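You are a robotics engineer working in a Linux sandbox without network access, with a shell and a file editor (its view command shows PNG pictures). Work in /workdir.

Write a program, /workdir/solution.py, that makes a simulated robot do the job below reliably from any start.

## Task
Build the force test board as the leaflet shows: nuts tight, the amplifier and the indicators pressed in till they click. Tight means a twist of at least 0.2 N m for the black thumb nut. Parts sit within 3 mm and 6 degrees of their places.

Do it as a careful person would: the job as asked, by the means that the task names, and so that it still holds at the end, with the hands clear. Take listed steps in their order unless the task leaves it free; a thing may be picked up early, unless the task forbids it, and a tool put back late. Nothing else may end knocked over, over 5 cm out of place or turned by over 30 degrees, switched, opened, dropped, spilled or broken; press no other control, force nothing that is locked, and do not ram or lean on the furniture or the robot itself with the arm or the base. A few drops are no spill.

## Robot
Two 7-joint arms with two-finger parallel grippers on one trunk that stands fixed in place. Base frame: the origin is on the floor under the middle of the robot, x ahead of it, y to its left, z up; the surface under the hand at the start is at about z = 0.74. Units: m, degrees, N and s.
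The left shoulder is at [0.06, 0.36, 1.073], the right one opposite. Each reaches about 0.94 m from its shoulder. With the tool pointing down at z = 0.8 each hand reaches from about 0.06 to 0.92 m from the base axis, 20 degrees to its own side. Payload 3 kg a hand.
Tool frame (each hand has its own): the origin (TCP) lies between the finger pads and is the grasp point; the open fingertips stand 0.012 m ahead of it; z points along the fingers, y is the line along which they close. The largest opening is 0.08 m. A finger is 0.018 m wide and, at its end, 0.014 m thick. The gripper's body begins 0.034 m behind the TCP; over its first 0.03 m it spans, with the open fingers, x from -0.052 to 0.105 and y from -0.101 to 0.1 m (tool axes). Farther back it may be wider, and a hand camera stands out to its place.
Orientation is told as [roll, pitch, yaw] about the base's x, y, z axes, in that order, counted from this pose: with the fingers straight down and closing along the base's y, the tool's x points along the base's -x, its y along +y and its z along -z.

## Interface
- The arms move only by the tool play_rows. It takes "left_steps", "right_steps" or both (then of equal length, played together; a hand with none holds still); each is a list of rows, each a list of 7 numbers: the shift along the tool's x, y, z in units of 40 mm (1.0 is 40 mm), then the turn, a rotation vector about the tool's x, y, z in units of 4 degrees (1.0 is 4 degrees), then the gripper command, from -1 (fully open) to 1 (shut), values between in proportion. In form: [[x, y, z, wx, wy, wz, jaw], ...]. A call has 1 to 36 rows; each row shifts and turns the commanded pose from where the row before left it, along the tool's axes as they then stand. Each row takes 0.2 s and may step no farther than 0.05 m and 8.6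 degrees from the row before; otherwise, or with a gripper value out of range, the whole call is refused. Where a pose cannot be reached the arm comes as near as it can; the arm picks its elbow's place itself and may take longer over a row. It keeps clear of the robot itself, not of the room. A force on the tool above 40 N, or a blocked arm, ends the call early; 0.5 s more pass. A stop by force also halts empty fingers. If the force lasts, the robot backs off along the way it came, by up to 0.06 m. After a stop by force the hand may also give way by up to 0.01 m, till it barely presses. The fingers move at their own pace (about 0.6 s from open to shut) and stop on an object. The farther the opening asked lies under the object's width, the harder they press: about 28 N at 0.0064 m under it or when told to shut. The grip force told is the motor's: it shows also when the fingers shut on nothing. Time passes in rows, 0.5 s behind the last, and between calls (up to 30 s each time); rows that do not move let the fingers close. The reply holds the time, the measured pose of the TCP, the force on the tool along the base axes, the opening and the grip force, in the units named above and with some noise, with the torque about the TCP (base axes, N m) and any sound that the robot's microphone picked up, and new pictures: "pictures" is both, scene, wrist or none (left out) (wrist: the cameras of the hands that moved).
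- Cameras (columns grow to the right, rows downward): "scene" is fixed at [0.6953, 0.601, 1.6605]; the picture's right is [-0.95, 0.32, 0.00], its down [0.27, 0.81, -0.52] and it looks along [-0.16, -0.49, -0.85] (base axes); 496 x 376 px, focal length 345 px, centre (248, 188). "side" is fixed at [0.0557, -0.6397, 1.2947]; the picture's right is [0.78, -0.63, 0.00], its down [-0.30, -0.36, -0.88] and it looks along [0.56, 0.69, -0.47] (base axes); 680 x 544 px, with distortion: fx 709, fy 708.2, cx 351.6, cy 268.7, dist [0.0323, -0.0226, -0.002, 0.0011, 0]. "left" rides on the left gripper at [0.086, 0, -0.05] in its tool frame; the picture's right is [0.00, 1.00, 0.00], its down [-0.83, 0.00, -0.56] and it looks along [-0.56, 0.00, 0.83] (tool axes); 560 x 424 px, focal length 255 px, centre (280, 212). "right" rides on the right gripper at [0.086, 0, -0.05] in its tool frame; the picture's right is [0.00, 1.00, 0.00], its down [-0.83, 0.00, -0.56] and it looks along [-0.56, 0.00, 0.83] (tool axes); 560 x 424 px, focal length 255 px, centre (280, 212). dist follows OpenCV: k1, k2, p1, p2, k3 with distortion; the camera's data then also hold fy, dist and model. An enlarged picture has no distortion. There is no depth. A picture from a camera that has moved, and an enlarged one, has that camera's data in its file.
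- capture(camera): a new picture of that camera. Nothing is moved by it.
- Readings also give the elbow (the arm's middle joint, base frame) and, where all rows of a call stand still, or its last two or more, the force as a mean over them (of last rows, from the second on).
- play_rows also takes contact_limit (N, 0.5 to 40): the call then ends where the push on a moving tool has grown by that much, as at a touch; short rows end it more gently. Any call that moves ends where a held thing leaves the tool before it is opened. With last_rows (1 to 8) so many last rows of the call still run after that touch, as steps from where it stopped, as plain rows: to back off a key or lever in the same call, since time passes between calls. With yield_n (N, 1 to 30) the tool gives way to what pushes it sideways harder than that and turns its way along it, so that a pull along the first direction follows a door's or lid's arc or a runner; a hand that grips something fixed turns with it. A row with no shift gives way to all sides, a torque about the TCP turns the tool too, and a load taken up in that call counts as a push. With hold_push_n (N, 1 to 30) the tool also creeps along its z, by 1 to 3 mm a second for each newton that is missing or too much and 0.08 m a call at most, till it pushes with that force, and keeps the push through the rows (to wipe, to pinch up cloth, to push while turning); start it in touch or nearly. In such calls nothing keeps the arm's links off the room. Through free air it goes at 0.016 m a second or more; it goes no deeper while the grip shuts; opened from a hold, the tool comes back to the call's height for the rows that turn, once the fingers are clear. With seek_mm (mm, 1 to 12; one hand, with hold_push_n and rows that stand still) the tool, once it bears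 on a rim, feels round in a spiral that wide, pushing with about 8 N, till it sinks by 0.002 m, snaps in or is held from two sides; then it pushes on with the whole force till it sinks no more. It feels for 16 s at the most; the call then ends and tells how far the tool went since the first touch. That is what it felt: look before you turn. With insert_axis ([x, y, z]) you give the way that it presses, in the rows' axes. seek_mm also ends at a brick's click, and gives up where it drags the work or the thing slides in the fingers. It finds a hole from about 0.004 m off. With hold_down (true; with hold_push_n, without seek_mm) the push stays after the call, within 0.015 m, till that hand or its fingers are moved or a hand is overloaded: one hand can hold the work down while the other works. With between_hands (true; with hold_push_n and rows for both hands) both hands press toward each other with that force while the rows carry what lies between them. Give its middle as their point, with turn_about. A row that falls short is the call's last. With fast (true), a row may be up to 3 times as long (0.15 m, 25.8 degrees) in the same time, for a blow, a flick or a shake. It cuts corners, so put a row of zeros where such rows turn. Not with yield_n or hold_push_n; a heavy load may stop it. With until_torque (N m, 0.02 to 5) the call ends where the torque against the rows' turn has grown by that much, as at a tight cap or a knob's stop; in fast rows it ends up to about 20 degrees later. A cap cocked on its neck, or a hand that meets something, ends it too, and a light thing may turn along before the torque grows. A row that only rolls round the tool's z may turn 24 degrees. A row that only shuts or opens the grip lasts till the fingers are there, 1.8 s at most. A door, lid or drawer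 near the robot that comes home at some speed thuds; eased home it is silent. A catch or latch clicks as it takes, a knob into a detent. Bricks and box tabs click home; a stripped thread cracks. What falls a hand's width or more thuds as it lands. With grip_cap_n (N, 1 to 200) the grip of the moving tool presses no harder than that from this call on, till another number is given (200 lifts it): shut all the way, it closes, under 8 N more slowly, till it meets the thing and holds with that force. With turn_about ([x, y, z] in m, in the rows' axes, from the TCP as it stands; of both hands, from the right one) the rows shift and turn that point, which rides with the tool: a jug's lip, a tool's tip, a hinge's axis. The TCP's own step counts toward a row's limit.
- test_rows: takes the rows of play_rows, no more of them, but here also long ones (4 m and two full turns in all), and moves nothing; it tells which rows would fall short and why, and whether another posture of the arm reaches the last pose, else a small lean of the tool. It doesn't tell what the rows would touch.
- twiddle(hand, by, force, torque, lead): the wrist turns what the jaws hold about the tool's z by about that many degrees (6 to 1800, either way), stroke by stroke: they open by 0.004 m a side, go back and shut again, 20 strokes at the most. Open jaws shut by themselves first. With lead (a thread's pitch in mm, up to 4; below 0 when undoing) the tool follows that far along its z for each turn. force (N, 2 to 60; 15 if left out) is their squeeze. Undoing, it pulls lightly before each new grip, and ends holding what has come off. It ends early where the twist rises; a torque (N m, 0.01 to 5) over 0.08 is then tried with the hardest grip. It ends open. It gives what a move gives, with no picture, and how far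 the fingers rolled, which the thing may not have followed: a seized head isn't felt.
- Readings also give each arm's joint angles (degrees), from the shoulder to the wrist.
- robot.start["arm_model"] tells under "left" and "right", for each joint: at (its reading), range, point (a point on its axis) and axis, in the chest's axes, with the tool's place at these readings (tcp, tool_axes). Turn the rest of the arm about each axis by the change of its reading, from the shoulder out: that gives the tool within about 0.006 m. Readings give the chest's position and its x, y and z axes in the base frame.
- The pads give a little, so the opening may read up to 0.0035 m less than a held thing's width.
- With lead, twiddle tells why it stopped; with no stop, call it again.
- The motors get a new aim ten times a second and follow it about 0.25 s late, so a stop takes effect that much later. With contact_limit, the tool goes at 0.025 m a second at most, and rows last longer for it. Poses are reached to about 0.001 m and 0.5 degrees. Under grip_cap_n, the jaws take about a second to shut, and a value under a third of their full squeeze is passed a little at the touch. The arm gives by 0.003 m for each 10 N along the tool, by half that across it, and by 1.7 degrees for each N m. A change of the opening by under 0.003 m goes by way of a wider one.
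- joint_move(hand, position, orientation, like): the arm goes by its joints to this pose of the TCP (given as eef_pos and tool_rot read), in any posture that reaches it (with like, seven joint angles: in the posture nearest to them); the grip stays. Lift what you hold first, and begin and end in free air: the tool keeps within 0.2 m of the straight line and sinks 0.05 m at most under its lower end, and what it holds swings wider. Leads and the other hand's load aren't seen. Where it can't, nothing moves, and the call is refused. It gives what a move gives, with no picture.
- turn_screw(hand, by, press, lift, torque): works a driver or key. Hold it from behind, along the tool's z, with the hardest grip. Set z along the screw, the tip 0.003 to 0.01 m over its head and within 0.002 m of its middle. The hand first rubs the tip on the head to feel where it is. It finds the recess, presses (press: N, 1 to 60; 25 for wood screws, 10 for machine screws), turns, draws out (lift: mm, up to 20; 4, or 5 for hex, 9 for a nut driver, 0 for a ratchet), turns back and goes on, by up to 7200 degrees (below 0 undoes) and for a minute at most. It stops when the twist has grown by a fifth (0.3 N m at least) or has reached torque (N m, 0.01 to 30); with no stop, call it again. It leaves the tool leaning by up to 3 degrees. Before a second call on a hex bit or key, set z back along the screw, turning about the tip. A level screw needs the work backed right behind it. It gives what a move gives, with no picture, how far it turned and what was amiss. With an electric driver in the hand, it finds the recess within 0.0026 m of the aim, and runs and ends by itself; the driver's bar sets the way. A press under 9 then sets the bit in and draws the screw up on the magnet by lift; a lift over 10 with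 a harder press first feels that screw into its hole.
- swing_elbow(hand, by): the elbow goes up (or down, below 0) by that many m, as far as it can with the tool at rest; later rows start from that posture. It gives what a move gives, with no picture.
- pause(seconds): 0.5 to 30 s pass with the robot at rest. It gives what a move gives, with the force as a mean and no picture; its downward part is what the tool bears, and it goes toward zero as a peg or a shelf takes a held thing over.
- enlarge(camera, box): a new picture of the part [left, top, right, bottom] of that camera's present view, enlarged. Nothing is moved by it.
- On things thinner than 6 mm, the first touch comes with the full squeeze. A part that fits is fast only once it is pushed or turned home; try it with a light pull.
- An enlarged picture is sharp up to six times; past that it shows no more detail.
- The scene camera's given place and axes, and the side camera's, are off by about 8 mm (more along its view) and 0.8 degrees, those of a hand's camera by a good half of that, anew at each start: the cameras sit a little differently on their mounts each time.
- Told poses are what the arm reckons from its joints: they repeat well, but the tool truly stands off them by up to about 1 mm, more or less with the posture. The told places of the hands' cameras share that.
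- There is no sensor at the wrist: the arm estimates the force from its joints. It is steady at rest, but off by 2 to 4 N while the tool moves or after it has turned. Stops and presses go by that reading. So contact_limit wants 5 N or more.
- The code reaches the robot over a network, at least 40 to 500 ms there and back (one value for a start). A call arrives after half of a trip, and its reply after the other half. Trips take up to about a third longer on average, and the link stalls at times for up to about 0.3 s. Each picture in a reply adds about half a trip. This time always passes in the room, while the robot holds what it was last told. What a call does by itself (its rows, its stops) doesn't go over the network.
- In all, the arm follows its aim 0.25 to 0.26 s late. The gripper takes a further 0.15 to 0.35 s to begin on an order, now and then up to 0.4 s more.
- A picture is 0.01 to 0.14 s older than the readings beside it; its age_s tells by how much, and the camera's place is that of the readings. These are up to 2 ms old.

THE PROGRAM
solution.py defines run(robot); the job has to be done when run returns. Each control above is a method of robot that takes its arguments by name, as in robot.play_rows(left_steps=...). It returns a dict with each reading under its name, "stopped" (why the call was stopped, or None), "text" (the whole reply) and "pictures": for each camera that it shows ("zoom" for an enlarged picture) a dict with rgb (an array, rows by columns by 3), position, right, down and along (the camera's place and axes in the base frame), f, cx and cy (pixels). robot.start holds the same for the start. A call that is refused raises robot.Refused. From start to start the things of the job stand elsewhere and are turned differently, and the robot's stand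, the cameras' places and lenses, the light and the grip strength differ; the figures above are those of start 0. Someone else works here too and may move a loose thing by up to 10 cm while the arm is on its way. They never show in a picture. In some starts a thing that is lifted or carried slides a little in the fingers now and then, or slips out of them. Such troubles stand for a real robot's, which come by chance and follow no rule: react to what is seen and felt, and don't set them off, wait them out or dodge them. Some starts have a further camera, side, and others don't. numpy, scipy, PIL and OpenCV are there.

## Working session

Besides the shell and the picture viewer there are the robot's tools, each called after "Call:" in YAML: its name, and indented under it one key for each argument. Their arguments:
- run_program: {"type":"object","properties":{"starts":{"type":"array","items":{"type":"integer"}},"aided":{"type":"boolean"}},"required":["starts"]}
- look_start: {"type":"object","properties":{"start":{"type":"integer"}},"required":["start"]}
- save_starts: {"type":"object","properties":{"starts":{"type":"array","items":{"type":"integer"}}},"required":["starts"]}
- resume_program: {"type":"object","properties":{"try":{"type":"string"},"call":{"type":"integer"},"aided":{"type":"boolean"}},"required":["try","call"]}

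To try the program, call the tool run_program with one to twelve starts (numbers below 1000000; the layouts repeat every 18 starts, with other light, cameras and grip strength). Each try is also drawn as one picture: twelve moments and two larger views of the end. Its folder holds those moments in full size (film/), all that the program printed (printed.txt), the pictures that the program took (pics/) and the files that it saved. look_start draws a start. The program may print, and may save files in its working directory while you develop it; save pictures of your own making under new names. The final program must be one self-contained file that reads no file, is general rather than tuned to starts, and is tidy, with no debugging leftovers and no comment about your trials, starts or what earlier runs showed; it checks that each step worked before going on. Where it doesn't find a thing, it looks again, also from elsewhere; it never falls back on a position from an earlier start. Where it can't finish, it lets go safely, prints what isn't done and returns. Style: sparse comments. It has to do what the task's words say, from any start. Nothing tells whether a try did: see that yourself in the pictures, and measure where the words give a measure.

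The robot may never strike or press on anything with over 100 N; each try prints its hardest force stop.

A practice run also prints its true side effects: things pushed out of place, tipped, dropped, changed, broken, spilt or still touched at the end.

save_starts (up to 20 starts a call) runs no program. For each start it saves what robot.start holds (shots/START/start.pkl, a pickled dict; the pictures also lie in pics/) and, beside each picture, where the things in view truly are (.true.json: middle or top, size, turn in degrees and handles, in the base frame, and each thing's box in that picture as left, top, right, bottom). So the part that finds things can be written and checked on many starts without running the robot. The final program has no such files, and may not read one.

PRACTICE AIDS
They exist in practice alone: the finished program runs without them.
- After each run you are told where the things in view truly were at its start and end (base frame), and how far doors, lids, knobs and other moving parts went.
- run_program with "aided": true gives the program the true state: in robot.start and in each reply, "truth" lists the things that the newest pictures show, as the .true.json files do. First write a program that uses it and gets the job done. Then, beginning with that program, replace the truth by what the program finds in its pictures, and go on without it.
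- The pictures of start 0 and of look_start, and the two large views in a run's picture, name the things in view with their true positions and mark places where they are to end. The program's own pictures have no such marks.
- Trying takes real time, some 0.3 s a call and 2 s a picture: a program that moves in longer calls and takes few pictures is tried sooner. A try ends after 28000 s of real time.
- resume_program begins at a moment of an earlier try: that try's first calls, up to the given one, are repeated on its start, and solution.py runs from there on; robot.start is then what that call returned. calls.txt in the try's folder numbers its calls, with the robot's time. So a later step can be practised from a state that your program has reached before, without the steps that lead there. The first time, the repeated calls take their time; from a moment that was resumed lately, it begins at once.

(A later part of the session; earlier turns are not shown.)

```bash
cd /workdir && cat src/a_*.py src/b_*.py
```

```text
"""Builds the force test board: finds the parts with the hand cameras and fits them in the leaflet's order."""
import itertools
from collections import namedtuple
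from contextlib import suppress
from functools import cached_property, lru_cache

import cv2
import numpy as np
from scipy import ndimage, sparse
from scipy.optimize import least_squares
from scipy.spatial.transform import Rotation

MM = 0.001
EX, EY, UP = np.eye(3)
TOOL_DOWN = np.diag([-1.0, 1.0, -1.0])
FINGERTIP = 12 * MM
PICTURE_SIZE = np.array([560.0, 424.0])


class Trouble(Exception):
    """A step did not work out."""


# ---------------------------------------------------------------- geometry

def vec(*values):
    return np.array(values, float)


def norm(v):
    return np.linalg.norm(v, axis=-1)


def dot(a, b):
    return (a * b).sum(-1)


def unit(v):
    return v / np.maximum(norm(v), 1e-12)[..., None]


def square_to(v, axis):
    """The direction nearest to v that is square to the axis."""
    return unit(v - dot(v, axis)[..., None] * axis)


def rotation(rotvec):
    return cv2.Rodrigues(np.asarray(rotvec, float))[0]


def turn(axis, degrees):
    return rotation(np.asarray(axis) * np.radians(degrees))


def angle(a, b):
    return np.degrees(np.arccos(np.clip(dot(unit(a), unit(b)), -1, 1)))


def angle_apart(a, b):
    return np.degrees(np.arccos(np.clip(((a * b).sum((-2, -1)) - 1) / 2, -1, 1)))


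def swing(a, b):
    """The shortest rotation vector that takes direction a to direction b."""
    axis = np.cross(a, b)
    if norm(axis) < 1e-9:
        axis = np.cross(a, EX if abs(a[0]) < 0.9 else EY)
    return unit(axis) * np.radians(angle(a, b))


def spokes(count, shift=0.0):
    a = (np.arange(count) + shift) * 2 * np.pi / count
    return np.stack([np.cos(a), np.sin(a), 0 * a], 1)


def heading(v):
    return float(np.degrees(np.arctan2(v[1], v[0])))


def wrap(degrees, about=0.0):
    return (degrees - about + 180) % 360 - 180 + about


class Pose(namedtuple("Pose", "p R")):
    """A place and its axes, or an array of them."""

    @staticmethod
    def stack(poses):
        return Pose(np.array([q.p for q in poses]), np.array([q.R for q in poses]))

    def take(self, index):
        return Pose(self.p[index], self.R[index])

    def __matmul__(self, other):
        return Pose(self.p + (self.R @ other.p[..., None])[..., 0], self.R @ other.R)

    def inverse(self):
        return Pose(-(self.p[..., None, :] @ self.R)[..., 0, :], self.R.swapaxes(-1, -2))

    def map(self, points):
        return (self.p if self.p.ndim == 1 else self.p[..., None, :]) + np.asarray(points) @ self.R.swapaxes(-1, -2)

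    def shifted(self, by):
        return Pose(self.p + by, self.R)

    def at_height(self, z):
        return Pose(vec(self.p[0], self.p[1], z), self.R)

    @property
    def axis(self):
        return self.R[..., 2]


def at(x, y, z, R=np.eye(3)):
    return Pose(vec(x, y, z) * MM, R)


def tool_axes(yaw=0.0, pitch=0.0):
    return turn(UP, yaw) @ turn(EY, pitch) @ TOOL_DOWN


def lean_and_yaw(R):
    lean = swing(-UP, R[:, 2])
    return lean, heading(-(rotation(-lean) @ R)[:, 0])


# ---------------------------------------------------------------- pictures

CAMERA = Pose(vec(0.086, 0, -0.05), turn(EY, -34.19) @ turn(UP, 90))


def seat(mount):
    return CAMERA @ Pose(mount[:3], rotation(mount[3:]))


class View:
    """A hand camera's picture, taken with the tool at tcp; mount corrects its seat, and cast its colours."""

    def __init__(self, picture, tcp, mount, cast):
        self.cast = cast
        shrink = 0.5 if picture["f"] > 800 else 1.0
        self.rgb = cv2.resize(np.uint8(picture["rgb"]), None, fx=shrink, fy=shrink, interpolation=cv2.INTER_AREA)
        self.f = float(picture["f"]) * shrink
        self.centre = vec(picture["cx"], picture["cy"]) * shrink - 0.5
        u, _, vt = np.linalg.svd(np.array([picture[k] for k in ("right", "down", "along")], float).T)
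        self.tool = Pose(np.array(tcp, float), u @ vt @ CAMERA.R.T)
        self.hidden = np.zeros(self.rgb.shape[:2], bool)
        self.remount(mount)

    def remount(self, mount):
        self.eye = self.tool @ seat(mount)

    @cached_property
    def edges(self):
        return Edges(self.rgb)

    def project(self, points):
        local = (np.asarray(points) - self.eye.p) @ self.eye.R
        return self.centre + self.f * local[..., :2] / np.maximum(local[..., 2:], 1e-3)

    def rays(self, pixels):
        flat = (np.asarray(pixels, float) - self.centre) / self.f
        return unit(np.concatenate([flat, np.ones_like(flat[..., :1])], -1) @ self.eye.R.T)

    def on_level(self, pixels, z):
        rays = self.rays(pixels)
        return self.eye.p + rays * (z - self.eye.p[2]) / np.minimum(rays[..., 2:], -1e-3)

    def scale(self, point):
        """Pixels to the metre at that point."""
        return self.f / max(float((point - self.eye.p) @ self.eye.axis), 1e-3)

    def inside(self, pixels, margin=0.0):
        size = np.array(self.rgb.shape[1::-1]) - 1
        return np.all((pixels >= margin) & (pixels <= size - margin), axis=-1)


# ---------------------------------------------------------------- arms

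Posture = namedtuple("Posture", "stretch wrist limb roll bend spin")
LIMB = np.array(list(itertools.product(range(0, 141, 35), range(0, 81, 40)))) * MM
STROKE = 190
ROLLS = [at(0, 0, 0, turn(UP, degrees)) for degrees in np.linspace(0, STROKE, 9)]


class Arm:
    UPPER, FORE, FORE_SKEW, WRIST_OFFSET, HAND = 0.3266, 0.3928, np.radians(12.1), 0.088, 0.207

    def __init__(self, robot, side):
        self.robot, self.side = robot, side
        self.sign = 1 if side == "left" else -1
        chest = Pose(np.array(robot.start["chest position"], float), np.array(robot.start["chest axes"], float).T)
        self.shoulder = chest.map(robot.start["arm_model"][side]["point"][0])
        self.mount, self.cast = np.zeros(6), np.ones(3)
        self.focal = robot.start["pictures"][side]["f"]
        self.jaw, self.parked, self.clicked, self.pops, self.balks = -1.0, False, False, 0, []
        self.easy_joints = list(robot.start[side + "_joint angles"])
        self.read(robot.start)
        self.aim = self.pose
        self.rest = Pose(self.shoulder + vec(0.3, self.sign * 0.14, 0.03), TOOL_DOWN)

    def read(self, reply):
        self.reply = reply
        turned = Rotation.from_euler("xyz", reply[self.side + "_tool_rot"], degrees=True).as_matrix()
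        self.pose = Pose(np.array(reply[self.side + "_eef_pos"], float), turned @ TOOL_DOWN)
        self.width, self.squeeze = float(reply[self.side + "_width"]), float(reply[self.side + "_finger_force"])
        sounds = " ".join(line for line in reply.get("text", "").splitlines() if "heard:" in line)
        self.clicked |= "snap" in sounds
        self.pops += "pop" in sounds

    @property
    def holding(self):
        return self.jaw == 1 and self.width > 4 * MM

    def is_near(self, goal, slack=1.0):
        return norm(self.pose.p - goal.p) < 4 * MM * slack and angle_apart(self.pose.R, goal.R) < 3 * slack

    def azimuth(self, point):
        return heading(point - self.shoulder)

    def posture(self, pose):
        """How the arm stands at that tool pose, elbow up; limb holds points in the middle of its wrist and forearm."""
        z = pose.axis
        fore = unit((pose.p - self.shoulder) * vec(1, 1, 0)) - 0.3 * UP
        for _ in range(4):
            out = square_to(fore, z)
            wrist = pose.p - self.HAND * z - self.WRIST_OFFSET * out
            length, along = norm(wrist - self.shoulder), unit(wrist - self.shoulder)
            above = square_to(UP, along)
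            d = np.minimum(length, self.UPPER + self.FORE)[..., None]
            dip = np.arccos(np.clip((d * d + self.FORE ** 2 - self.UPPER ** 2) / (2 * d * self.FORE), -1, 1))
            fore = along * np.cos(dip + self.FORE_SKEW) - above * np.sin(dip + self.FORE_SKEW)
        spin = np.degrees(np.arctan2(dot(out, pose.R[..., 1]), -dot(out, pose.R[..., 0])))
        hinge = unit(np.cross(fore, z))
        limb = wrist[..., None, :] - LIMB @ np.stack([fore, self.sign * hinge], -2)
        return Posture(length / (self.UPPER + self.FORE), wrist, limb, angle(hinge, np.cross(above, along)),
                       angle(fore, z), wrap(-self.sign * spin, -45))

    def strain(self, pose, terrain, limit=1.0):
        """0 for a pose at ease, more where it has failed and toward the limits of arm and room, infinite past them."""
        q = self.posture(pose)
        apart = np.minimum(*(norm(place[..., :2] - self.rest.p[:2] * (1, -1)) for place in (pose.p, q.wrist)))
        near = np.stack([(q.stretch - 0.88) / 0.1, (0.45 - q.stretch) / 0.09, (q.roll - 60) / 40, (35 - q.bend) / 21,
                         (q.bend - 130) / 20, (np.abs(q.spin + 45) - 115) / 35, (0.35 - apart) / 0.08,
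                         (0.105 - terrain.above(q.limb, 18).min(-1)) / 0.03])
        failures = sum((norm(pose.p - balk.p) < 0.06) & (angle_apart(pose.R, balk.R) < 22) for balk in self.balks)
        return np.where(near.max(0) < limit, (np.maximum(near, 0) ** 2).sum(0) + 2.0 * failures, np.inf)

    def travel_time(self, pose):
        spin = np.abs(self.posture(pose).spin - self.posture(self.aim).spin)
        return np.maximum(norm(pose.p - self.aim.p) / 0.24, np.maximum(spin, angle_apart(pose.R, self.aim.R)) / 40)

    def between(self, a, b, step=0.048, turn_step=8.3):
        """Poses from a to b, turning the way that the last joint allows."""
        (lean_a, yaw_a), (lean_b, yaw_b) = lean_and_yaw(a.R), lean_and_yaw(b.R)
        expected = (self.azimuth(b.p) - self.azimuth(a.p)
                    + self.sign * (self.posture(b).spin - self.posture(a).spin))
        twist = wrap(yaw_b - yaw_a, expected)
        sweep = np.hypot(twist, np.degrees(norm(lean_b - lean_a)))
        count = int(max(1, np.ceil(norm(b.p - a.p) / step), np.ceil(sweep / turn_step)))
        while True:
            poses = [Pose(a.p + t * (b.p - a.p),
                          rotation(lean_a + t * (lean_b - lean_a)) @ tool_axes(yaw_a + t * twist))
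                     for t in np.linspace(0, 1, count + 1)]
            if all(angle_apart(u.R, v.R) < 8.5 for u, v in zip(poses, poses[1:])):
                return poses[1:]
            count += 1

    def play(self, poses, shut=0, **options):
        """Plays poses as rows, so many of them first with the fingers shut; False if the arm was stopped on the way."""
        for first in range(0, len(poses), 36):
            chunk, rows = poses[first:first + 36], []
            for k, (last, pose) in enumerate(zip([self.aim] + chunk, chunk), first):
                change = last.inverse() @ pose
                spin = Rotation.from_matrix(change.R).as_rotvec(degrees=True)
                rows.append([float(v) for v in (*change.p / 0.04, *spin / 4, 1 if k < shut else self.jaw)])
            self.read(self.robot.play_rows(**{self.side + "_steps": rows}, **options))
            self.arrived(chunk[-1])
            if self.reply["stopped"]:
                return False
        return True

    def arrived(self, goal):
        """Keeps track of the commanded pose, which the arm follows only to within its dead band."""
        slip = self.pose.p - goal.p
        twist = Rotation.from_matrix(self.pose.R @ goal.R.T).as_rotvec()
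        if self.reply["stopped"] or norm(slip) > 2 * MM or norm(twist) > np.radians(1.2):
            self.aim = self.pose
        else:
            self.aim = Pose(goal.p + 0.2 * slip, rotation(0.2 * twist) @ goal.R)

    def move(self, *goals, step=0.048, **options):
        poses, last = [], self.aim
        for goal in goals:
            if norm(goal.p - last.p) > 1e-5 or angle_apart(goal.R, last.R) > 0.01:
                poses += self.between(last, goal, step) + [goal]
            last = goal
        return self.play(poses + [last], **options)

    def hold(self, rows=1, **options):
        self.play([self.aim] * rows, **options)

    def set_opening(self, width):
        self.jaw = float(np.clip(1 - width / 0.04, -1, 1))

    def grip(self, width):
        self.set_opening(width)
        self.hold()

    def push(self, force, **options):
        down = [float(v) for v in -self.aim.R[2]]
        self.hold(4, hold_push_n=force, insert_axis=down, **options)
        self.aim = self.pose

    def rub(self, force, reach):
        """Rubs to and fro in three directions while the upright tool pushes down."""
        steps = (0.5, 1, 0.5, 0, -0.5, -1, -0.5, 0)
        self.play([self.aim.shifted(t * reach * way) for way in spokes(3) for t in steps], hold_push_n=force)
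        self.aim = self.pose

    def stroke(self, base, high, low):
        """Shuts the fingers, rolls clockwise while sinking between those heights over base, opens and rolls back."""
        forth = [(base @ roll).shifted(height * UP) for roll, height in zip(ROLLS, np.linspace(high, low, len(ROLLS)))]
        back = [Pose(forth[-1].p, pose.R) for pose in forth[::-1]]
        return self.play(forth + back + back[-1:] * 2, shut=len(forth))

    def unwind(self):
        """Takes the arm up and aside, and there into the posture that it had at the start."""
        self.move(self.aim.at_height(self.rest.p[2]), Pose(self.rest.p, self.aim.R))
        if norm(self.pose.p - self.rest.p) < 0.1:
            self.read(self.robot.joint_move(hand=self.side, position=self.rest.p.tolist(), orientation=[0.0] * 3,
                                            like=self.easy_joints))
            self.aim = self.pose

    def view(self, picture):
        return View(picture, self.pose.p, self.mount, self.cast)

    def look(self):
        return self.view(self.robot.capture(camera=self.side)["pictures"][self.side])

    def zoom(self, points, margin):
        """An enlarged picture that holds these points with that margin (m) round them."""
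        eye = self.pose @ seat(self.mount)
        local = eye.inverse().map(np.reshape(points, (-1, 3)))
        depth = np.maximum(local[:, 2:], 0.02)
        pixels = PICTURE_SIZE / 2 + self.focal * local[:, :2] / depth
        pad = self.focal * margin * np.hypot(1, local[:, :2] / depth) / depth
        low, high = (pixels - pad).min(0), (pixels + pad).max(0)
        size = PICTURE_SIZE * np.clip(((high - low) / PICTURE_SIZE).max(), 1 / 6, 1)
        corner = np.clip((low + high - size) / 2, 0, PICTURE_SIZE - size)
        box = [float(v) for v in (*corner, *(corner + size))]
        return self.view(self.robot.enlarge(camera=self.side, box=box)["pictures"]["zoom"])


# ---------------------------------------------------------------- shapes (given in mm)

def rim(radius, z, face, centre=(0, 0), hole=False, count=None):
    """A round edge of a flat face that looks up (1) or down (-1); with face 0, a line round a barrel."""
    out = spokes(count or int(12 + radius))
    flat = 0 * out + face * UP if face else out
    return out * radius + vec(*centre, z), np.cross(UP, out), flat, flat if hole else out


def barrel(radius, heights, centre=(0, 0), count=20):
    points = np.concatenate([spokes(count) * radius + vec(*centre, z) for z in heights])
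    before, after = (np.tile(spokes(count, shift), (len(heights), 1)) for shift in (-0.5, 0.5))
    return points, 0 * points, before, after


def dome(radius, z, height, count=20):
    def ball(lift, shift):
        return np.concatenate([spokes(count, shift) * np.cos(a) + UP * np.sin(a)
                               for a in np.radians(np.arange(5) * 18 + 9 + lift)])
    size = vec(radius, radius, height)
    points = np.tile(ball(0, 0) * size + z * UP, (2, 1))
    return (points, 0 * points, unit(np.concatenate([ball(0, -0.5), ball(-9, 0)]) / size),
            unit(np.concatenate([ball(0, 0.5), ball(9, 0)]) / size))


def block(half, z=0.0, spacing=5.0, top_only=False):
    rows = []
    for k, a, b in itertools.product(range(3), (-1, 1), (-1, 1)):
        along, u, v = np.roll(np.eye(3), -k, 0)
        if top_only and (a * u + b * v)[2] <= 0:
            continue
        count = max(1, int(2 * half[k] / spacing))
        for t in (np.arange(count) + 0.5) * 2 / count - 1:
            rows.append(((t * along + a * u + b * v) * half + z * UP, along, a * u, b * v))
    return tuple(np.array(column) for column in zip(*rows))


def strokes(face, *lines, count=6):
    """Straight edges that show from the side that face points to."""
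    a, b = np.repeat(np.array(lines, float), count, 0).transpose(1, 0, 2)
    t = np.resize((np.arange(count) + 0.5) / count, len(a))[:, None]
    face = np.tile(face, (len(a), 1))
    return a + t * (b - a), unit(b - a), face, face


def washer(radius, half, bore):
    return (rim(radius, half, 1), rim(radius, -half, -1), barrel(radius, (-half / 2, half / 2)),
            rim(bore, half, 1, hole=True), rim(bore, -half, -1, hole=True))


class Shape:
    """Short pieces of a thing's edges, each between two faces; plates hide what lies behind them."""

    def __init__(self, *groups, plates=()):
        points, self.along, self.before, self.after = (np.concatenate(column) for column in zip(*groups))
        self.points = points * MM
        self.smooth = ~self.along.any(1)
        self.bulge = unit(self.before + self.after) * self.smooth[:, None]
        self.plates = [(z * MM, vec(x, y) * MM, power) for z, x, y, power in plates]

    def visible(self, eyes):
        a, b = (eyes @ n.T > (n * self.points).sum(1) for n in (self.before, self.after))
        which, piece = np.nonzero(np.where(self.smooth, a != b, a | b))
        for z, half, power in self.plates:
            point = self.points[piece]
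            sight = eyes[which] - point
            t = (z - point[:, 2]) / (sight[:, 2] + 1e-12)
            hit = (point[:, :2] + t[:, None] * sight[:, :2]) / half
            free = (t < 1e-4) | ((hit ** power).sum(1) > 1)
            which, piece = which[free], piece[free]
        return which, piece


STUDS = [(0, -95), (0, 95)]
LAMP_HOLES = [(-12, 0), (-12, 54), (12, 27), (12, -27), (-12, -54)]
PINS = [(0, -15), (0, 15)]

OPEN_PADS_SHAPE = Shape(*(strokes(unit(CAMERA.p), [(9, 41 * s, 9.9), (9, 51 * s, 9.9)],
                                  [(-8.4, 41 * s, -5.2), (-8.4, 47 * s, -5.2)], [(9, 42 * s, -5.2), (9, 48 * s, -5.2)],
                                  [(9, 49.3 * s, -4), (9, 49.3 * s, 9)], [(-7.5, 48 * s, -5.2), (8, 48 * s, -5.2)])
                          for s in (-1, 1)))
PANEL_SHAPE = Shape(block((27.4, 119.9, 4), spacing=10),
                    *(rim(4.6, 4, 1, c, hole=True) for c in STUDS),
                    *(rim(4.05, 4, 1, c, hole=True) for c in LAMP_HOLES))
BASE_SHAPE = Shape(block((39.6, 124.7, 1), -1, spacing=10, top_only=True),
                   block((12, 26, 4), 4, spacing=4, top_only=True),
                   *(rim(3.6, 8, 1, c, hole=True, count=10) for c in PINS),
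                   *(barrel(3.8, range(38, 60, 3), c) for c in STUDS))
DAMPER_SHAPE = Shape(*washer(18.9, 4.5, 4.5))
CELL_SHAPE = Shape(*washer(17, 7.5, 4.5), rim(17, 3.9, 0), rim(17, -3.9, 0))
SPACER_SHAPE = Shape(*washer(11.9, 4.1, 4.5))
NUT_SHAPE = Shape(rim(13.7, 6.65, 1), rim(13.7, -2.6, -1), barrel(13.7, (-0.5, 4.5)), rim(4.4, 6.65, 1, hole=True),
                  rim(9, -6.8, -1), barrel(9, [-5]), rim(4.4, -6.8, -1, hole=True), plates=[(-2.6, 13.7, 13.7, 2)])
LAMP_SHAPE = Shape(dome(6.9, 6.4, 5), barrel(6.9, (-2.5, -0.5, 1.5, 3.5, 5.4)), rim(6.9, -3.5, -1),
                   barrel(3.6, (-9, -7, -5)), rim(2.4, -11, -1, count=10), plates=[(-3.5, 6.9, 6.9, 2)])
AMPLIFIER_SHAPE = Shape(block((14.4, 25.2, 8.75), 3.75, spacing=4),
                        *(barrel(2.8, (-10.5, -8.5, -6.5), c) for c in PINS),
                        *(rim(2.2, -12.5, -1, c, count=8) for c in PINS), plates=[(-5, 14.4, 25.2, 20)])
LEAFLET_SHAPE = Shape(strokes(-EX, [(0, -210, 4.5), (0, 210, 4.5)], *([(0, y, 4.5), (0, y, 120)] for y in (-210, 210)),
                              *([(0, -185, z), (0, -12, z)] for z in (19, 29.5, 69, 79)),
                              *([(0, y, 19), (0, y, 79)] for y in (-188, -8.5)), count=12),
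                      *([a @ turn(EY, 90) for a in rim(9, 0, 1, (49.5, y))] for y in (-170.5, -31)))
```

```bash
cd /workdir && cat src/c_*.py src/d_*.py
```

```text
# ---------------------------------------------------------------- fitting shapes to the edges in pictures

class Edges:
    """The sharp edges of a picture, looked up by place and direction."""
    BINS = 8

    def __init__(self, rgb):
        r, g, b = cv2.split(np.log(rgb.astype(np.float32) + 40))
        xx = xy = yy = 0
        for channel, blur in (((r + g + b) / 3, 1.0), (0.8 * (r - g), 1.4), (0.6 * (b - (r + g) / 2), 1.4)):
            channel = cv2.GaussianBlur(channel, (0, 0), blur)
            gx, gy = (cv2.Scharr(channel, cv2.CV_32F, *d, scale=1 / 32) for d in ((1, 0), (0, 1)))
            xx, xy, yy = xx + gx * gx, xy + gx * gy, yy + gy * gy
        size = np.sqrt((xx + yy) / 2 + np.hypot((xx - yy) / 2, xy))
        way = 0.5 * np.arctan2(2 * xy, xx - yy)
        floor = max(2.0 * float(np.median(size)), 0.006)
        size = np.maximum(size - 0.7 * cv2.GaussianBlur(size, (0, 0), 3), 0)
        gx, gy = (np.int16(np.minimum(size / floor, 300) * 100 * f(way)) for f in (np.cos, np.sin))
        found = cv2.Canny(gx, gy, 100, 180, L2gradient=True)
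        _, labels, stats, _ = cv2.connectedComponentsWithStats(found)
        rows, columns = np.nonzero((found > 0) & (stats[:, cv2.CC_STAT_AREA] >= 8)[labels])
        way, peak = way[rows, columns], size[rows, columns]
        self.pixels = np.zeros((len(rows) + 1, 2))
        self.strength = np.append(np.minimum(1, peak / (2.5 * floor)), 0)
        if len(rows):
            pixels, across = np.stack([columns, rows], 1), np.stack([np.cos(way), np.sin(way)], 1)
            low, high = (ndimage.map_coordinates(size, (pixels + s * across).T[::-1], order=1) for s in (-1, 1))
            offset = np.clip(0.5 * (high - low) / np.maximum(2 * peak - low - high, 1e-6), -0.7, 0.7)
            self.pixels[:-1] = pixels + offset[:, None] * across
        self.nearest = np.full((self.BINS, *size.shape), len(rows), np.min_scalar_type(len(rows)))
        for k in range(self.BINS):
            chosen = np.flatnonzero(np.cos(2 * (way - k * np.pi / self.BINS)) > 0.7)
            if len(chosen):
                blank = np.ones(size.shape, np.uint8)
                blank[rows[chosen], columns[chosen]] = 0
                _, label = cv2.distanceTransformWithLabels(blank, cv2.DIST_L2, 5, labelType=cv2.DIST_LABEL_PIXEL)
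                self.nearest[k] = chosen[label - 1]

    def match(self, pixels, across):
        k = np.rint(np.arctan2(across[:, 1], across[:, 0]) * self.BINS / np.pi).astype(int) % self.BINS
        index = self.nearest[k, np.rint(pixels[:, 1]).astype(int), np.rint(pixels[:, 0]).astype(int)]
        return self.pixels[index], self.strength[index]


Matches = namedtuple("Matches", "which piece lever normal seen miss gap weight strength")


def matches(shape, view, p, R):
    """For each visible piece of the shape at each of the poses, the nearest like edge in the picture."""
    which, piece = shape.visible(np.einsum("nji,nj->ni", R, view.eye.p - p))
    to_eye = (view.eye.R.T @ R)[which]
    lever = np.einsum("nij,nj->ni", to_eye, shape.points[piece])
    point = lever + ((p - view.eye.p) @ view.eye.R)[which]
    pixels = view.centre + view.f * point[:, :2] / np.maximum(point[:, 2:], 1e-3)
    keep = view.inside(pixels, 2)
    keep[keep] = ~view.hidden[tuple(pixels[keep].astype(int).T[::-1])]
    which, piece, to_eye, lever, point, pixels = (a[keep] for a in (which, piece, to_eye, lever, point, pixels))
    smooth, sight = shape.smooth[piece], unit(point)
    way = np.einsum("nij,nj->ni", to_eye, (shape.along + shape.bulge)[piece])
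    normal = np.where(smooth[:, None], way - sight * (way * sight).sum(1, keepdims=True), np.cross(sight, way))
    weight = norm(normal)
    normal = unit(normal)
    seen, strength = view.edges.match(pixels, normal)
    gap = (seen - pixels) * point[:, 2:] / view.f
    return Matches(which, piece, lever, normal, seen, (gap * normal[:, :2]).sum(1),
                   np.maximum(np.hypot(*gap.T) - 0.7 * point[:, 2] / view.f, 0), weight, strength)


def stiffness(shift, spin, frame=np.eye(3)):
    """How firmly a fit keeps to its first pose, from the leeway (mm, degrees) along the frame's axes."""
    leeway = np.concatenate([np.broadcast_to(shift, 3) * MM, np.radians(np.broadcast_to(spin, 3))])
    axes = np.kron(np.eye(2), frame)
    return axes @ np.diag(leeway ** -2.0) @ axes.T


Fit = namedtuple("Fit", "pose score support")


def fit(shape, views, poses, firm, reach=5.0, fine=0.35):
    """Pulls each first pose onto the edges that lie within reach (mm); gives the best fits first."""
    p, R = Pose.stack(poses)
    first_p, first_R = p, R
    widths = np.concatenate([np.geomspace(reach, fine, 9), [fine] * 4]) * MM
    for step, width in enumerate(widths):
        count = len(p)
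        normal, pull = np.zeros((count, 6, 6)), np.zeros((count, 6))
        support, total = np.zeros(count), np.full(count, 3.0)
        for view in views:
            m = matches(shape, view, p, R)
            weight = m.weight * m.strength / (1 + (m.gap / width) ** 2) ** 2
            rows = np.hstack([m.normal @ view.eye.R.T, np.cross(m.lever, m.normal) @ view.eye.R.T])
            gather = sparse.csr_matrix((weight, (m.which, np.arange(len(weight)))), (count, len(weight)))
            normal += (gather @ (rows[:, :, None] * rows[:, None]).reshape(-1, 36)).reshape(-1, 6, 6)
            pull += gather @ (rows * m.miss[:, None])
            support += np.bincount(m.which, weight, count)
            total += np.bincount(m.which, m.weight, count)
        strayed = np.hstack([p - first_p, Rotation.from_matrix(R @ first_R.transpose(0, 2, 1)).as_rotvec()])
        score = support / total
        if step == len(widths) - 1:
            return [Fit(Pose(p[k], R[k]), float(score[k]), float(support[k])) for k in np.argsort(-score)]
        noise = (2 * width) ** 2
        change = np.linalg.solve(normal / noise + firm + stiffness(width / MM * 2, 20),
                                 (pull / noise - strayed @ firm)[..., None])[..., 0]
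        p, R = p + change[:, :3], Rotation.from_rotvec(change[:, 3:]).as_matrix() @ R
        if step >= 2:
            keep = np.argsort(-score)[:max(12, int(0.62 * count))]
            p, R, first_p, first_R = p[keep], R[keep], first_p[keep], first_R[keep]


# ---------------------------------------------------------------- finding the panel, truing a camera

def find_panel(view, top):
    """The panel, known by its pattern of seven holes, if it lies flat with its top near that height."""
    grey = cv2.GaussianBlur(np.log(view.rgb.mean(2, dtype=np.float32) + 20), (0, 0), 0.8)
    disc = cv2.getStructuringElement(cv2.MORPH_ELLIPSE, (19, 19))
    dark = cv2.morphologyEx(grey, cv2.MORPH_BLACKHAT, disc)
    _, _, stats, centres = cv2.connectedComponentsWithStats(np.uint8(dark > 0.35))
    spots = view.on_level(centres[1:], top)
    sizes = np.sqrt(stats[1:, cv2.CC_STAT_AREA]) / [view.scale(spot) for spot in spots]
    spots = spots[(sizes > 3 * MM) & (sizes < 12 * MM)]
    pattern = np.array([(*hole, 0) for hole in STUDS + LAMP_HOLES]) * MM
    span = norm(pattern[1] - pattern[0])
    best = None
    for a, b in itertools.permutations(spots, 2):
        if abs(norm(b - a) / span - 1) < 0.06:
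            pose = Pose((a + b) / 2, turn(UP, heading(b - a) - 90))
            misses = norm(pose.map(pattern * norm(b - a) / span)[:, None] - spots).min(1)
            if misses.max() < 3.5 * MM and (best is None or misses.sum() < best[0]):
                best = misses.sum(), pose.shifted((pose.p - view.eye.p) * (span / norm(b - a) - 1) - 4 * MM * UP)


def edge_pairs(shape, view, pose, spread):
    """The shape's points and the edge pixels that they fall on, if the view shows it near that pose."""
    tries = [pose.shifted(spread * MM * way) for way in (*spokes(6), UP, -UP, 0 * UP)]
    best = fit(shape, [view], tries, stiffness(3 * spread, spread / 3), reach=spread, fine=0.5)[0]
    m = matches(shape, view, best.pose.p[None], best.pose.R[None])
    good = (m.gap < 0.8 * MM) & (m.strength > 0)
    if best.score < 0.5 or good.sum() < 40:
        return []
    return [(view, shape.points[m.piece[good]], m.seen[good], unit(m.normal[good, :2]))]


def calibrate(views, panel, own_view):
    """The camera's true seat on the hand and the panel's pose, from views of the panel and of the open fingers."""
    def panel_at(x):
        return Pose(panel.p + x[6:9], rotation(x[9] * UP) @ panel.R)

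    def misses(x):
        rows = [0.1 * x[:6] / vec(*[5 * MM] * 3, *[0.01] * 3)]
        for view, points, seen, across in pairs:
            view.remount(x[:6])
            pose, trust = (view.tool, 4.0) if view is own_view else (panel_at(x), 1.0)
            rows.append(trust * ((view.project(pose.map(points)) - seen) * across).sum(1) / view.scale(pose.p) / MM)
        return np.concatenate(rows)

    pairs = [pair for view in views for pair in edge_pairs(PANEL_SHAPE, view, panel, 6)]
    if len(pairs) < 3:
        raise Trouble("the panel shows in too few views")
    x = least_squares(misses, np.zeros(10), loss="soft_l1", f_scale=0.5, x_scale=MM).x
    own_view.remount(x[:6])
    pairs += edge_pairs(OPEN_PADS_SHAPE, own_view, own_view.tool, 2)
    x = least_squares(misses, x, loss="soft_l1", f_scale=0.5, x_scale=MM).x
    if np.percentile(np.abs(misses(x)), 85) > 1.8:
        raise Trouble("the views of the panel don't agree")
    return x[:6], panel_at(x)


# ---------------------------------------------------------------- the kit and the room round it

class Kind:
    """A kind of part; all in mm.

    The fingers hold it on its band of heights, across one of its widths (by the tool's yaw). Over the base its middle
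    first meets the board at the height touch, may be let go at entry, and ends at seat, after so much thread.
    """

    def __init__(self, name, shape, tint, band, widths, places, touch, entry, seat, thread=0.0, turns=24, flips=False):
        self.name, self.shape, self.tint, self.band, self.widths = name, shape, tint, band, widths
        self.seats = [at(x, y, seat) for x, y in places]
        self.touch, self.entry, self.thread = (touch - seat) * MM, (entry - seat) * MM, thread * MM
        self.round, self.flips = turns > 2, flips
        self.radius, self.top = float(norm(shape.points).max()), float(shape.points[:, 2].max())
        spins = np.array([turn(EY, flip) @ turn(UP, 360 / turns * k)
                          for flip in (0, 180)[:1 + flips] for k in range(turns)])
        self.likenesses = Pose(np.zeros((len(spins), 3)), spins)


AMPLIFIER = Kind("amplifier", AMPLIFIER_SHAPE, "green", (-4, 12), {90: 29.5, 0: 51.5}, [(0, 0)], 22, 19, 15.5, turns=2)
DAMPER = Kind("rubber damper", DAMPER_SHAPE, "black", (-4.5, 4.5), {0: 38}, STUDS, 67.5, 52, 6.5, flips=True)
CELL = Kind("load cell", CELL_SHAPE, "blue", (-7.5, 7.5), {0: 34}, STUDS, 70.5, 54, 19.5, flips=True)
SPACER = Kind("brass spacer", SPACER_SHAPE, "brass", (-4.1, 4.1), {0: 24}, STUDS, 67, 52, 32, flips=True)
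PANEL = Kind("panel", PANEL_SHAPE, None, (-4, 4), {90: 55, -90: 55}, [(0, 0)], 66.5, 44, 40.5, turns=1)
NUT = Kind("thumb nut", NUT_SHAPE, "black", (-2.6, 6.6), {0: 27.4}, STUDS, 69.5, 61, 51.5, thread=7.5)
GREEN_LAMP = Kind("green indicator", LAMP_SHAPE, "green", (-3.5, 6), {0: 14}, LAMP_HOLES[:1], 55.5, 52.5, 48)
RED_LAMP = Kind("red indicator", LAMP_SHAPE, "red", (-3.5, 6), {0: 14}, LAMP_HOLES[1:], 55.5, 52.5, 48)
SMALL_KINDS = AMPLIFIER, DAMPER, CELL, SPACER, NUT, GREEN_LAMP, RED_LAMP


def tinted_like(kind):
    return [other for other in (*SMALL_KINDS, PANEL) if other.tint == kind.tint]


class Part(namedtuple("Part", "kind pose score")):
    @property
    def points(self):
        return self.pose.map(self.kind.shape.points)


TABLE_LEVEL, TRAY_LEVEL = -20.5, -10.5
PANEL_REST = at(125, 0, 5.5)
LEAFLET_LEAN = turn(EY, 28.5)


def slab(x, y, half_x, half_y, top):
    return np.array([(x + a * half_x, y + b * half_y, top) for a in (-1, 1) for b in (-1, 1)]) * MM


def post(x, y, radius, top):
    return (spokes(12) * radius + vec(x, y, top)) * MM


TRAY_SOLIDS = [slab(45, 0, 130, 389, TRAY_LEVEL), slab(-10, -193.5, 12, 26, -2.5), slab(0, 0, 15, 133, 0),
               *(slab(0, y, 48, 10, 0) for y in (-100, 100)),
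               *(slab(125, y, 27, 10, 1.5) for y in (-68, 68)),
               *(post(104.3, -174.4 - 42.6 * k, 10, -0.5) for k in range(5)),
               *(post(-10, y, 3, -5) for y in (-338, -273.5)),
               *(post(x, y, 3, -5) for x in (-5, 100.5) for y in (190, 265, 335))]
BASE_SOLIDS = [slab(0, 0, 40, 125, 1.5), slab(0, 0, 12, 26, 9.5), *(post(x, y, 4, 62.5) for x, y in STUDS)]
FENCE_SOLIDS = [slab(0, y, 450, 100, 230) for y in (-680, 680)]


def leaflet_solids(foot):
    steps = np.arange(0, 340, 3)
    return [foot.map(slab(x + 100, 0, 100, 211, z + 2))
            for x, z in zip(steps * LEAFLET_LEAN[0, 2], (steps + 3) * LEAFLET_LEAN[2, 2])]


def skin(x, y, z, spacing):
    """Points on the faces of the box with these ranges (mm)."""
    axes = [np.linspace(*span, int(np.ceil(abs(span[1] - span[0]) / spacing)) + 1) for span in (x, y, z)]
    grid = np.stack(np.meshgrid(*axes, indexing="ij"), -1)
    outside = np.ones(grid.shape[:3], bool)
    outside[1:-1, 1:-1, 1:-1] = False
    return grid[outside] * MM


def finger_points(inner, outer):
    """The room that the fingers sweep between two openings."""
    a, b = inner / 2 / MM, outer / 2 / MM
    one = np.vstack([skin((-9, 9), (a, b + 14.5), (-5.5, 12), 6), skin((-10.5, 10.5), (a + 8, b + 26), (-34, -5.5), 8)])
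    return np.vstack([one, one * vec(1, -1, 1)])


BODY_POINTS = np.vstack([skin((-15, 15), (-102, 102), (-40, -34), 14), skin((-20, 20), (-102, 102), (-51, -50), 14),
                         skin((-27, 27), (-102, 102), (-112, -66), 18), skin((-53, -30), (-32, 32), (-83, -45), 14),
                         skin((28, 80), (-6, 6), (-95, -76), 14),
                         skin((-12, 12), (-12, 12), (-12, 12), 12) @ turn(EY, -34).T + vec(93, 0, -66) * MM,
                         *((spokes(18) * 48 - z * UP) * MM for z in range(112, 260, 18))])


class Terrain:
    """The heights of things round the board, on a millimetre grid."""

    def __init__(self, corner, height):
        self.corner, self.height, self.widened = corner, height, {}

    @staticmethod
    def table(board):
        return Terrain(board.p[:2] - vec(0.45, 0.7), np.full((900, 1400), board.p[2] + TABLE_LEVEL * MM, np.float32))

    def plus(self, solids):
        height = self.height.copy()
        for points in solids:
            cells = np.clip(np.rint((points[:, :2] - self.corner) / MM), 0, np.array(height.shape) - 1).astype(np.int32)
            (x0, y0), (x1, y1) = cells.min(0), cells.max(0) + 1
            cover = np.zeros((x1 - x0, y1 - y0), np.float32)
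            cv2.fillConvexPoly(cover, cv2.convexHull(np.int32(cells[:, ::-1] - (y0, x0))), float(points[:, 2].max()))
            np.maximum(height[x0:x1, y0:y1], cover, out=height[x0:x1, y0:y1])
        return Terrain(self.corner, height)

    def shaved(self):
        """The same with less of a margin round things."""
        return Terrain(self.corner, cv2.erode(self.height, np.ones((3, 3), np.uint8)) - 0.6 * MM)

    def holds(self, place):
        """Whether that place lies in the part of the table that the hands work on."""
        return bool(np.all(np.abs(place[:2] - self.corner - vec(0.47, 0.7)) < vec(0.32, 0.56)))

    def above(self, points, margin=0):
        """How far the points lie over the highest thing within that margin (mm) of them."""
        if margin not in self.widened:
            self.widened[margin] = cv2.dilate(self.height, np.ones((2 * margin + 1,) * 2, np.uint8))
        x, y = (np.clip(((points[..., k] - self.corner[k]) / MM + 0.5).astype(np.int32), 0, self.height.shape[k] - 1)
                for k in (0, 1))
        return points[..., 2] - self.widened[margin][x, y]

    def gaps(self, poses, points, *margins):
        """For each margin and pose, the least height of these points of the tool over the terrain."""
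        gaps = np.empty((len(margins), len(poses.p)))
        for first in range(0, len(poses.p), 200):
            placed = poses.take(slice(first, first + 200)).map(points)
            gaps[:, first:first + 200] = [self.above(placed, margin).min(1) for margin in margins]
        return gaps

    def crowding(self, poses, fingers):
        """0 for a hand with room round it, more where it is tight, infinite where it would touch."""
        cost = np.full(len(poses.p), np.inf)
        close, wide = self.gaps(poses, fingers, 2, 7) / MM
        free = np.flatnonzero(close > 1.8)
        body_close, body_wide = self.gaps(poses.take(free), BODY_POINTS, 7, 18) / MM
        tight = (0.6 * np.clip(3.5 - close[free], 0, 2) + 0.25 * np.clip(1.8 - wide[free], 0, 5)
                 + 0.2 * np.clip(10 - body_close, 0, 8) + 0.05 * np.clip(12 - body_wide, 0, 25))
        cost[free] = np.where(body_close > 3, tight, np.inf)
        return cost

    def airy(self, poses, points):
        """Whether the tool, with these points beside its body, keeps well away from everything."""
        return self.gaps(poses, np.vstack([points, BODY_POINTS]), 18)[0] > 15 * MM

    def rest(self, shape, pose):
        """That pose, lowered or raised till the shape rests on the terrain."""
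        return pose.shifted(UP * (0.3 * MM - self.above(pose.map(shape.points)).min()))

    def in_sight(self, eye, points):
        """The share of these points that nothing hides from the eye."""
        lines = points[:, None] + np.arange(4 * MM, 0.12, 2 * MM)[:, None] * unit(eye - points)[:, None]
        return float(np.mean(self.above(lines).min(1) > 0))

    def first_hit(self, eye, ray, lift):
        """Where a ray comes down to that height over the terrain."""
        points = eye + np.arange(0.05, 0.8, 2 * MM)[:, None] * ray
        return points[np.argmax(self.above(points) < lift)]
```

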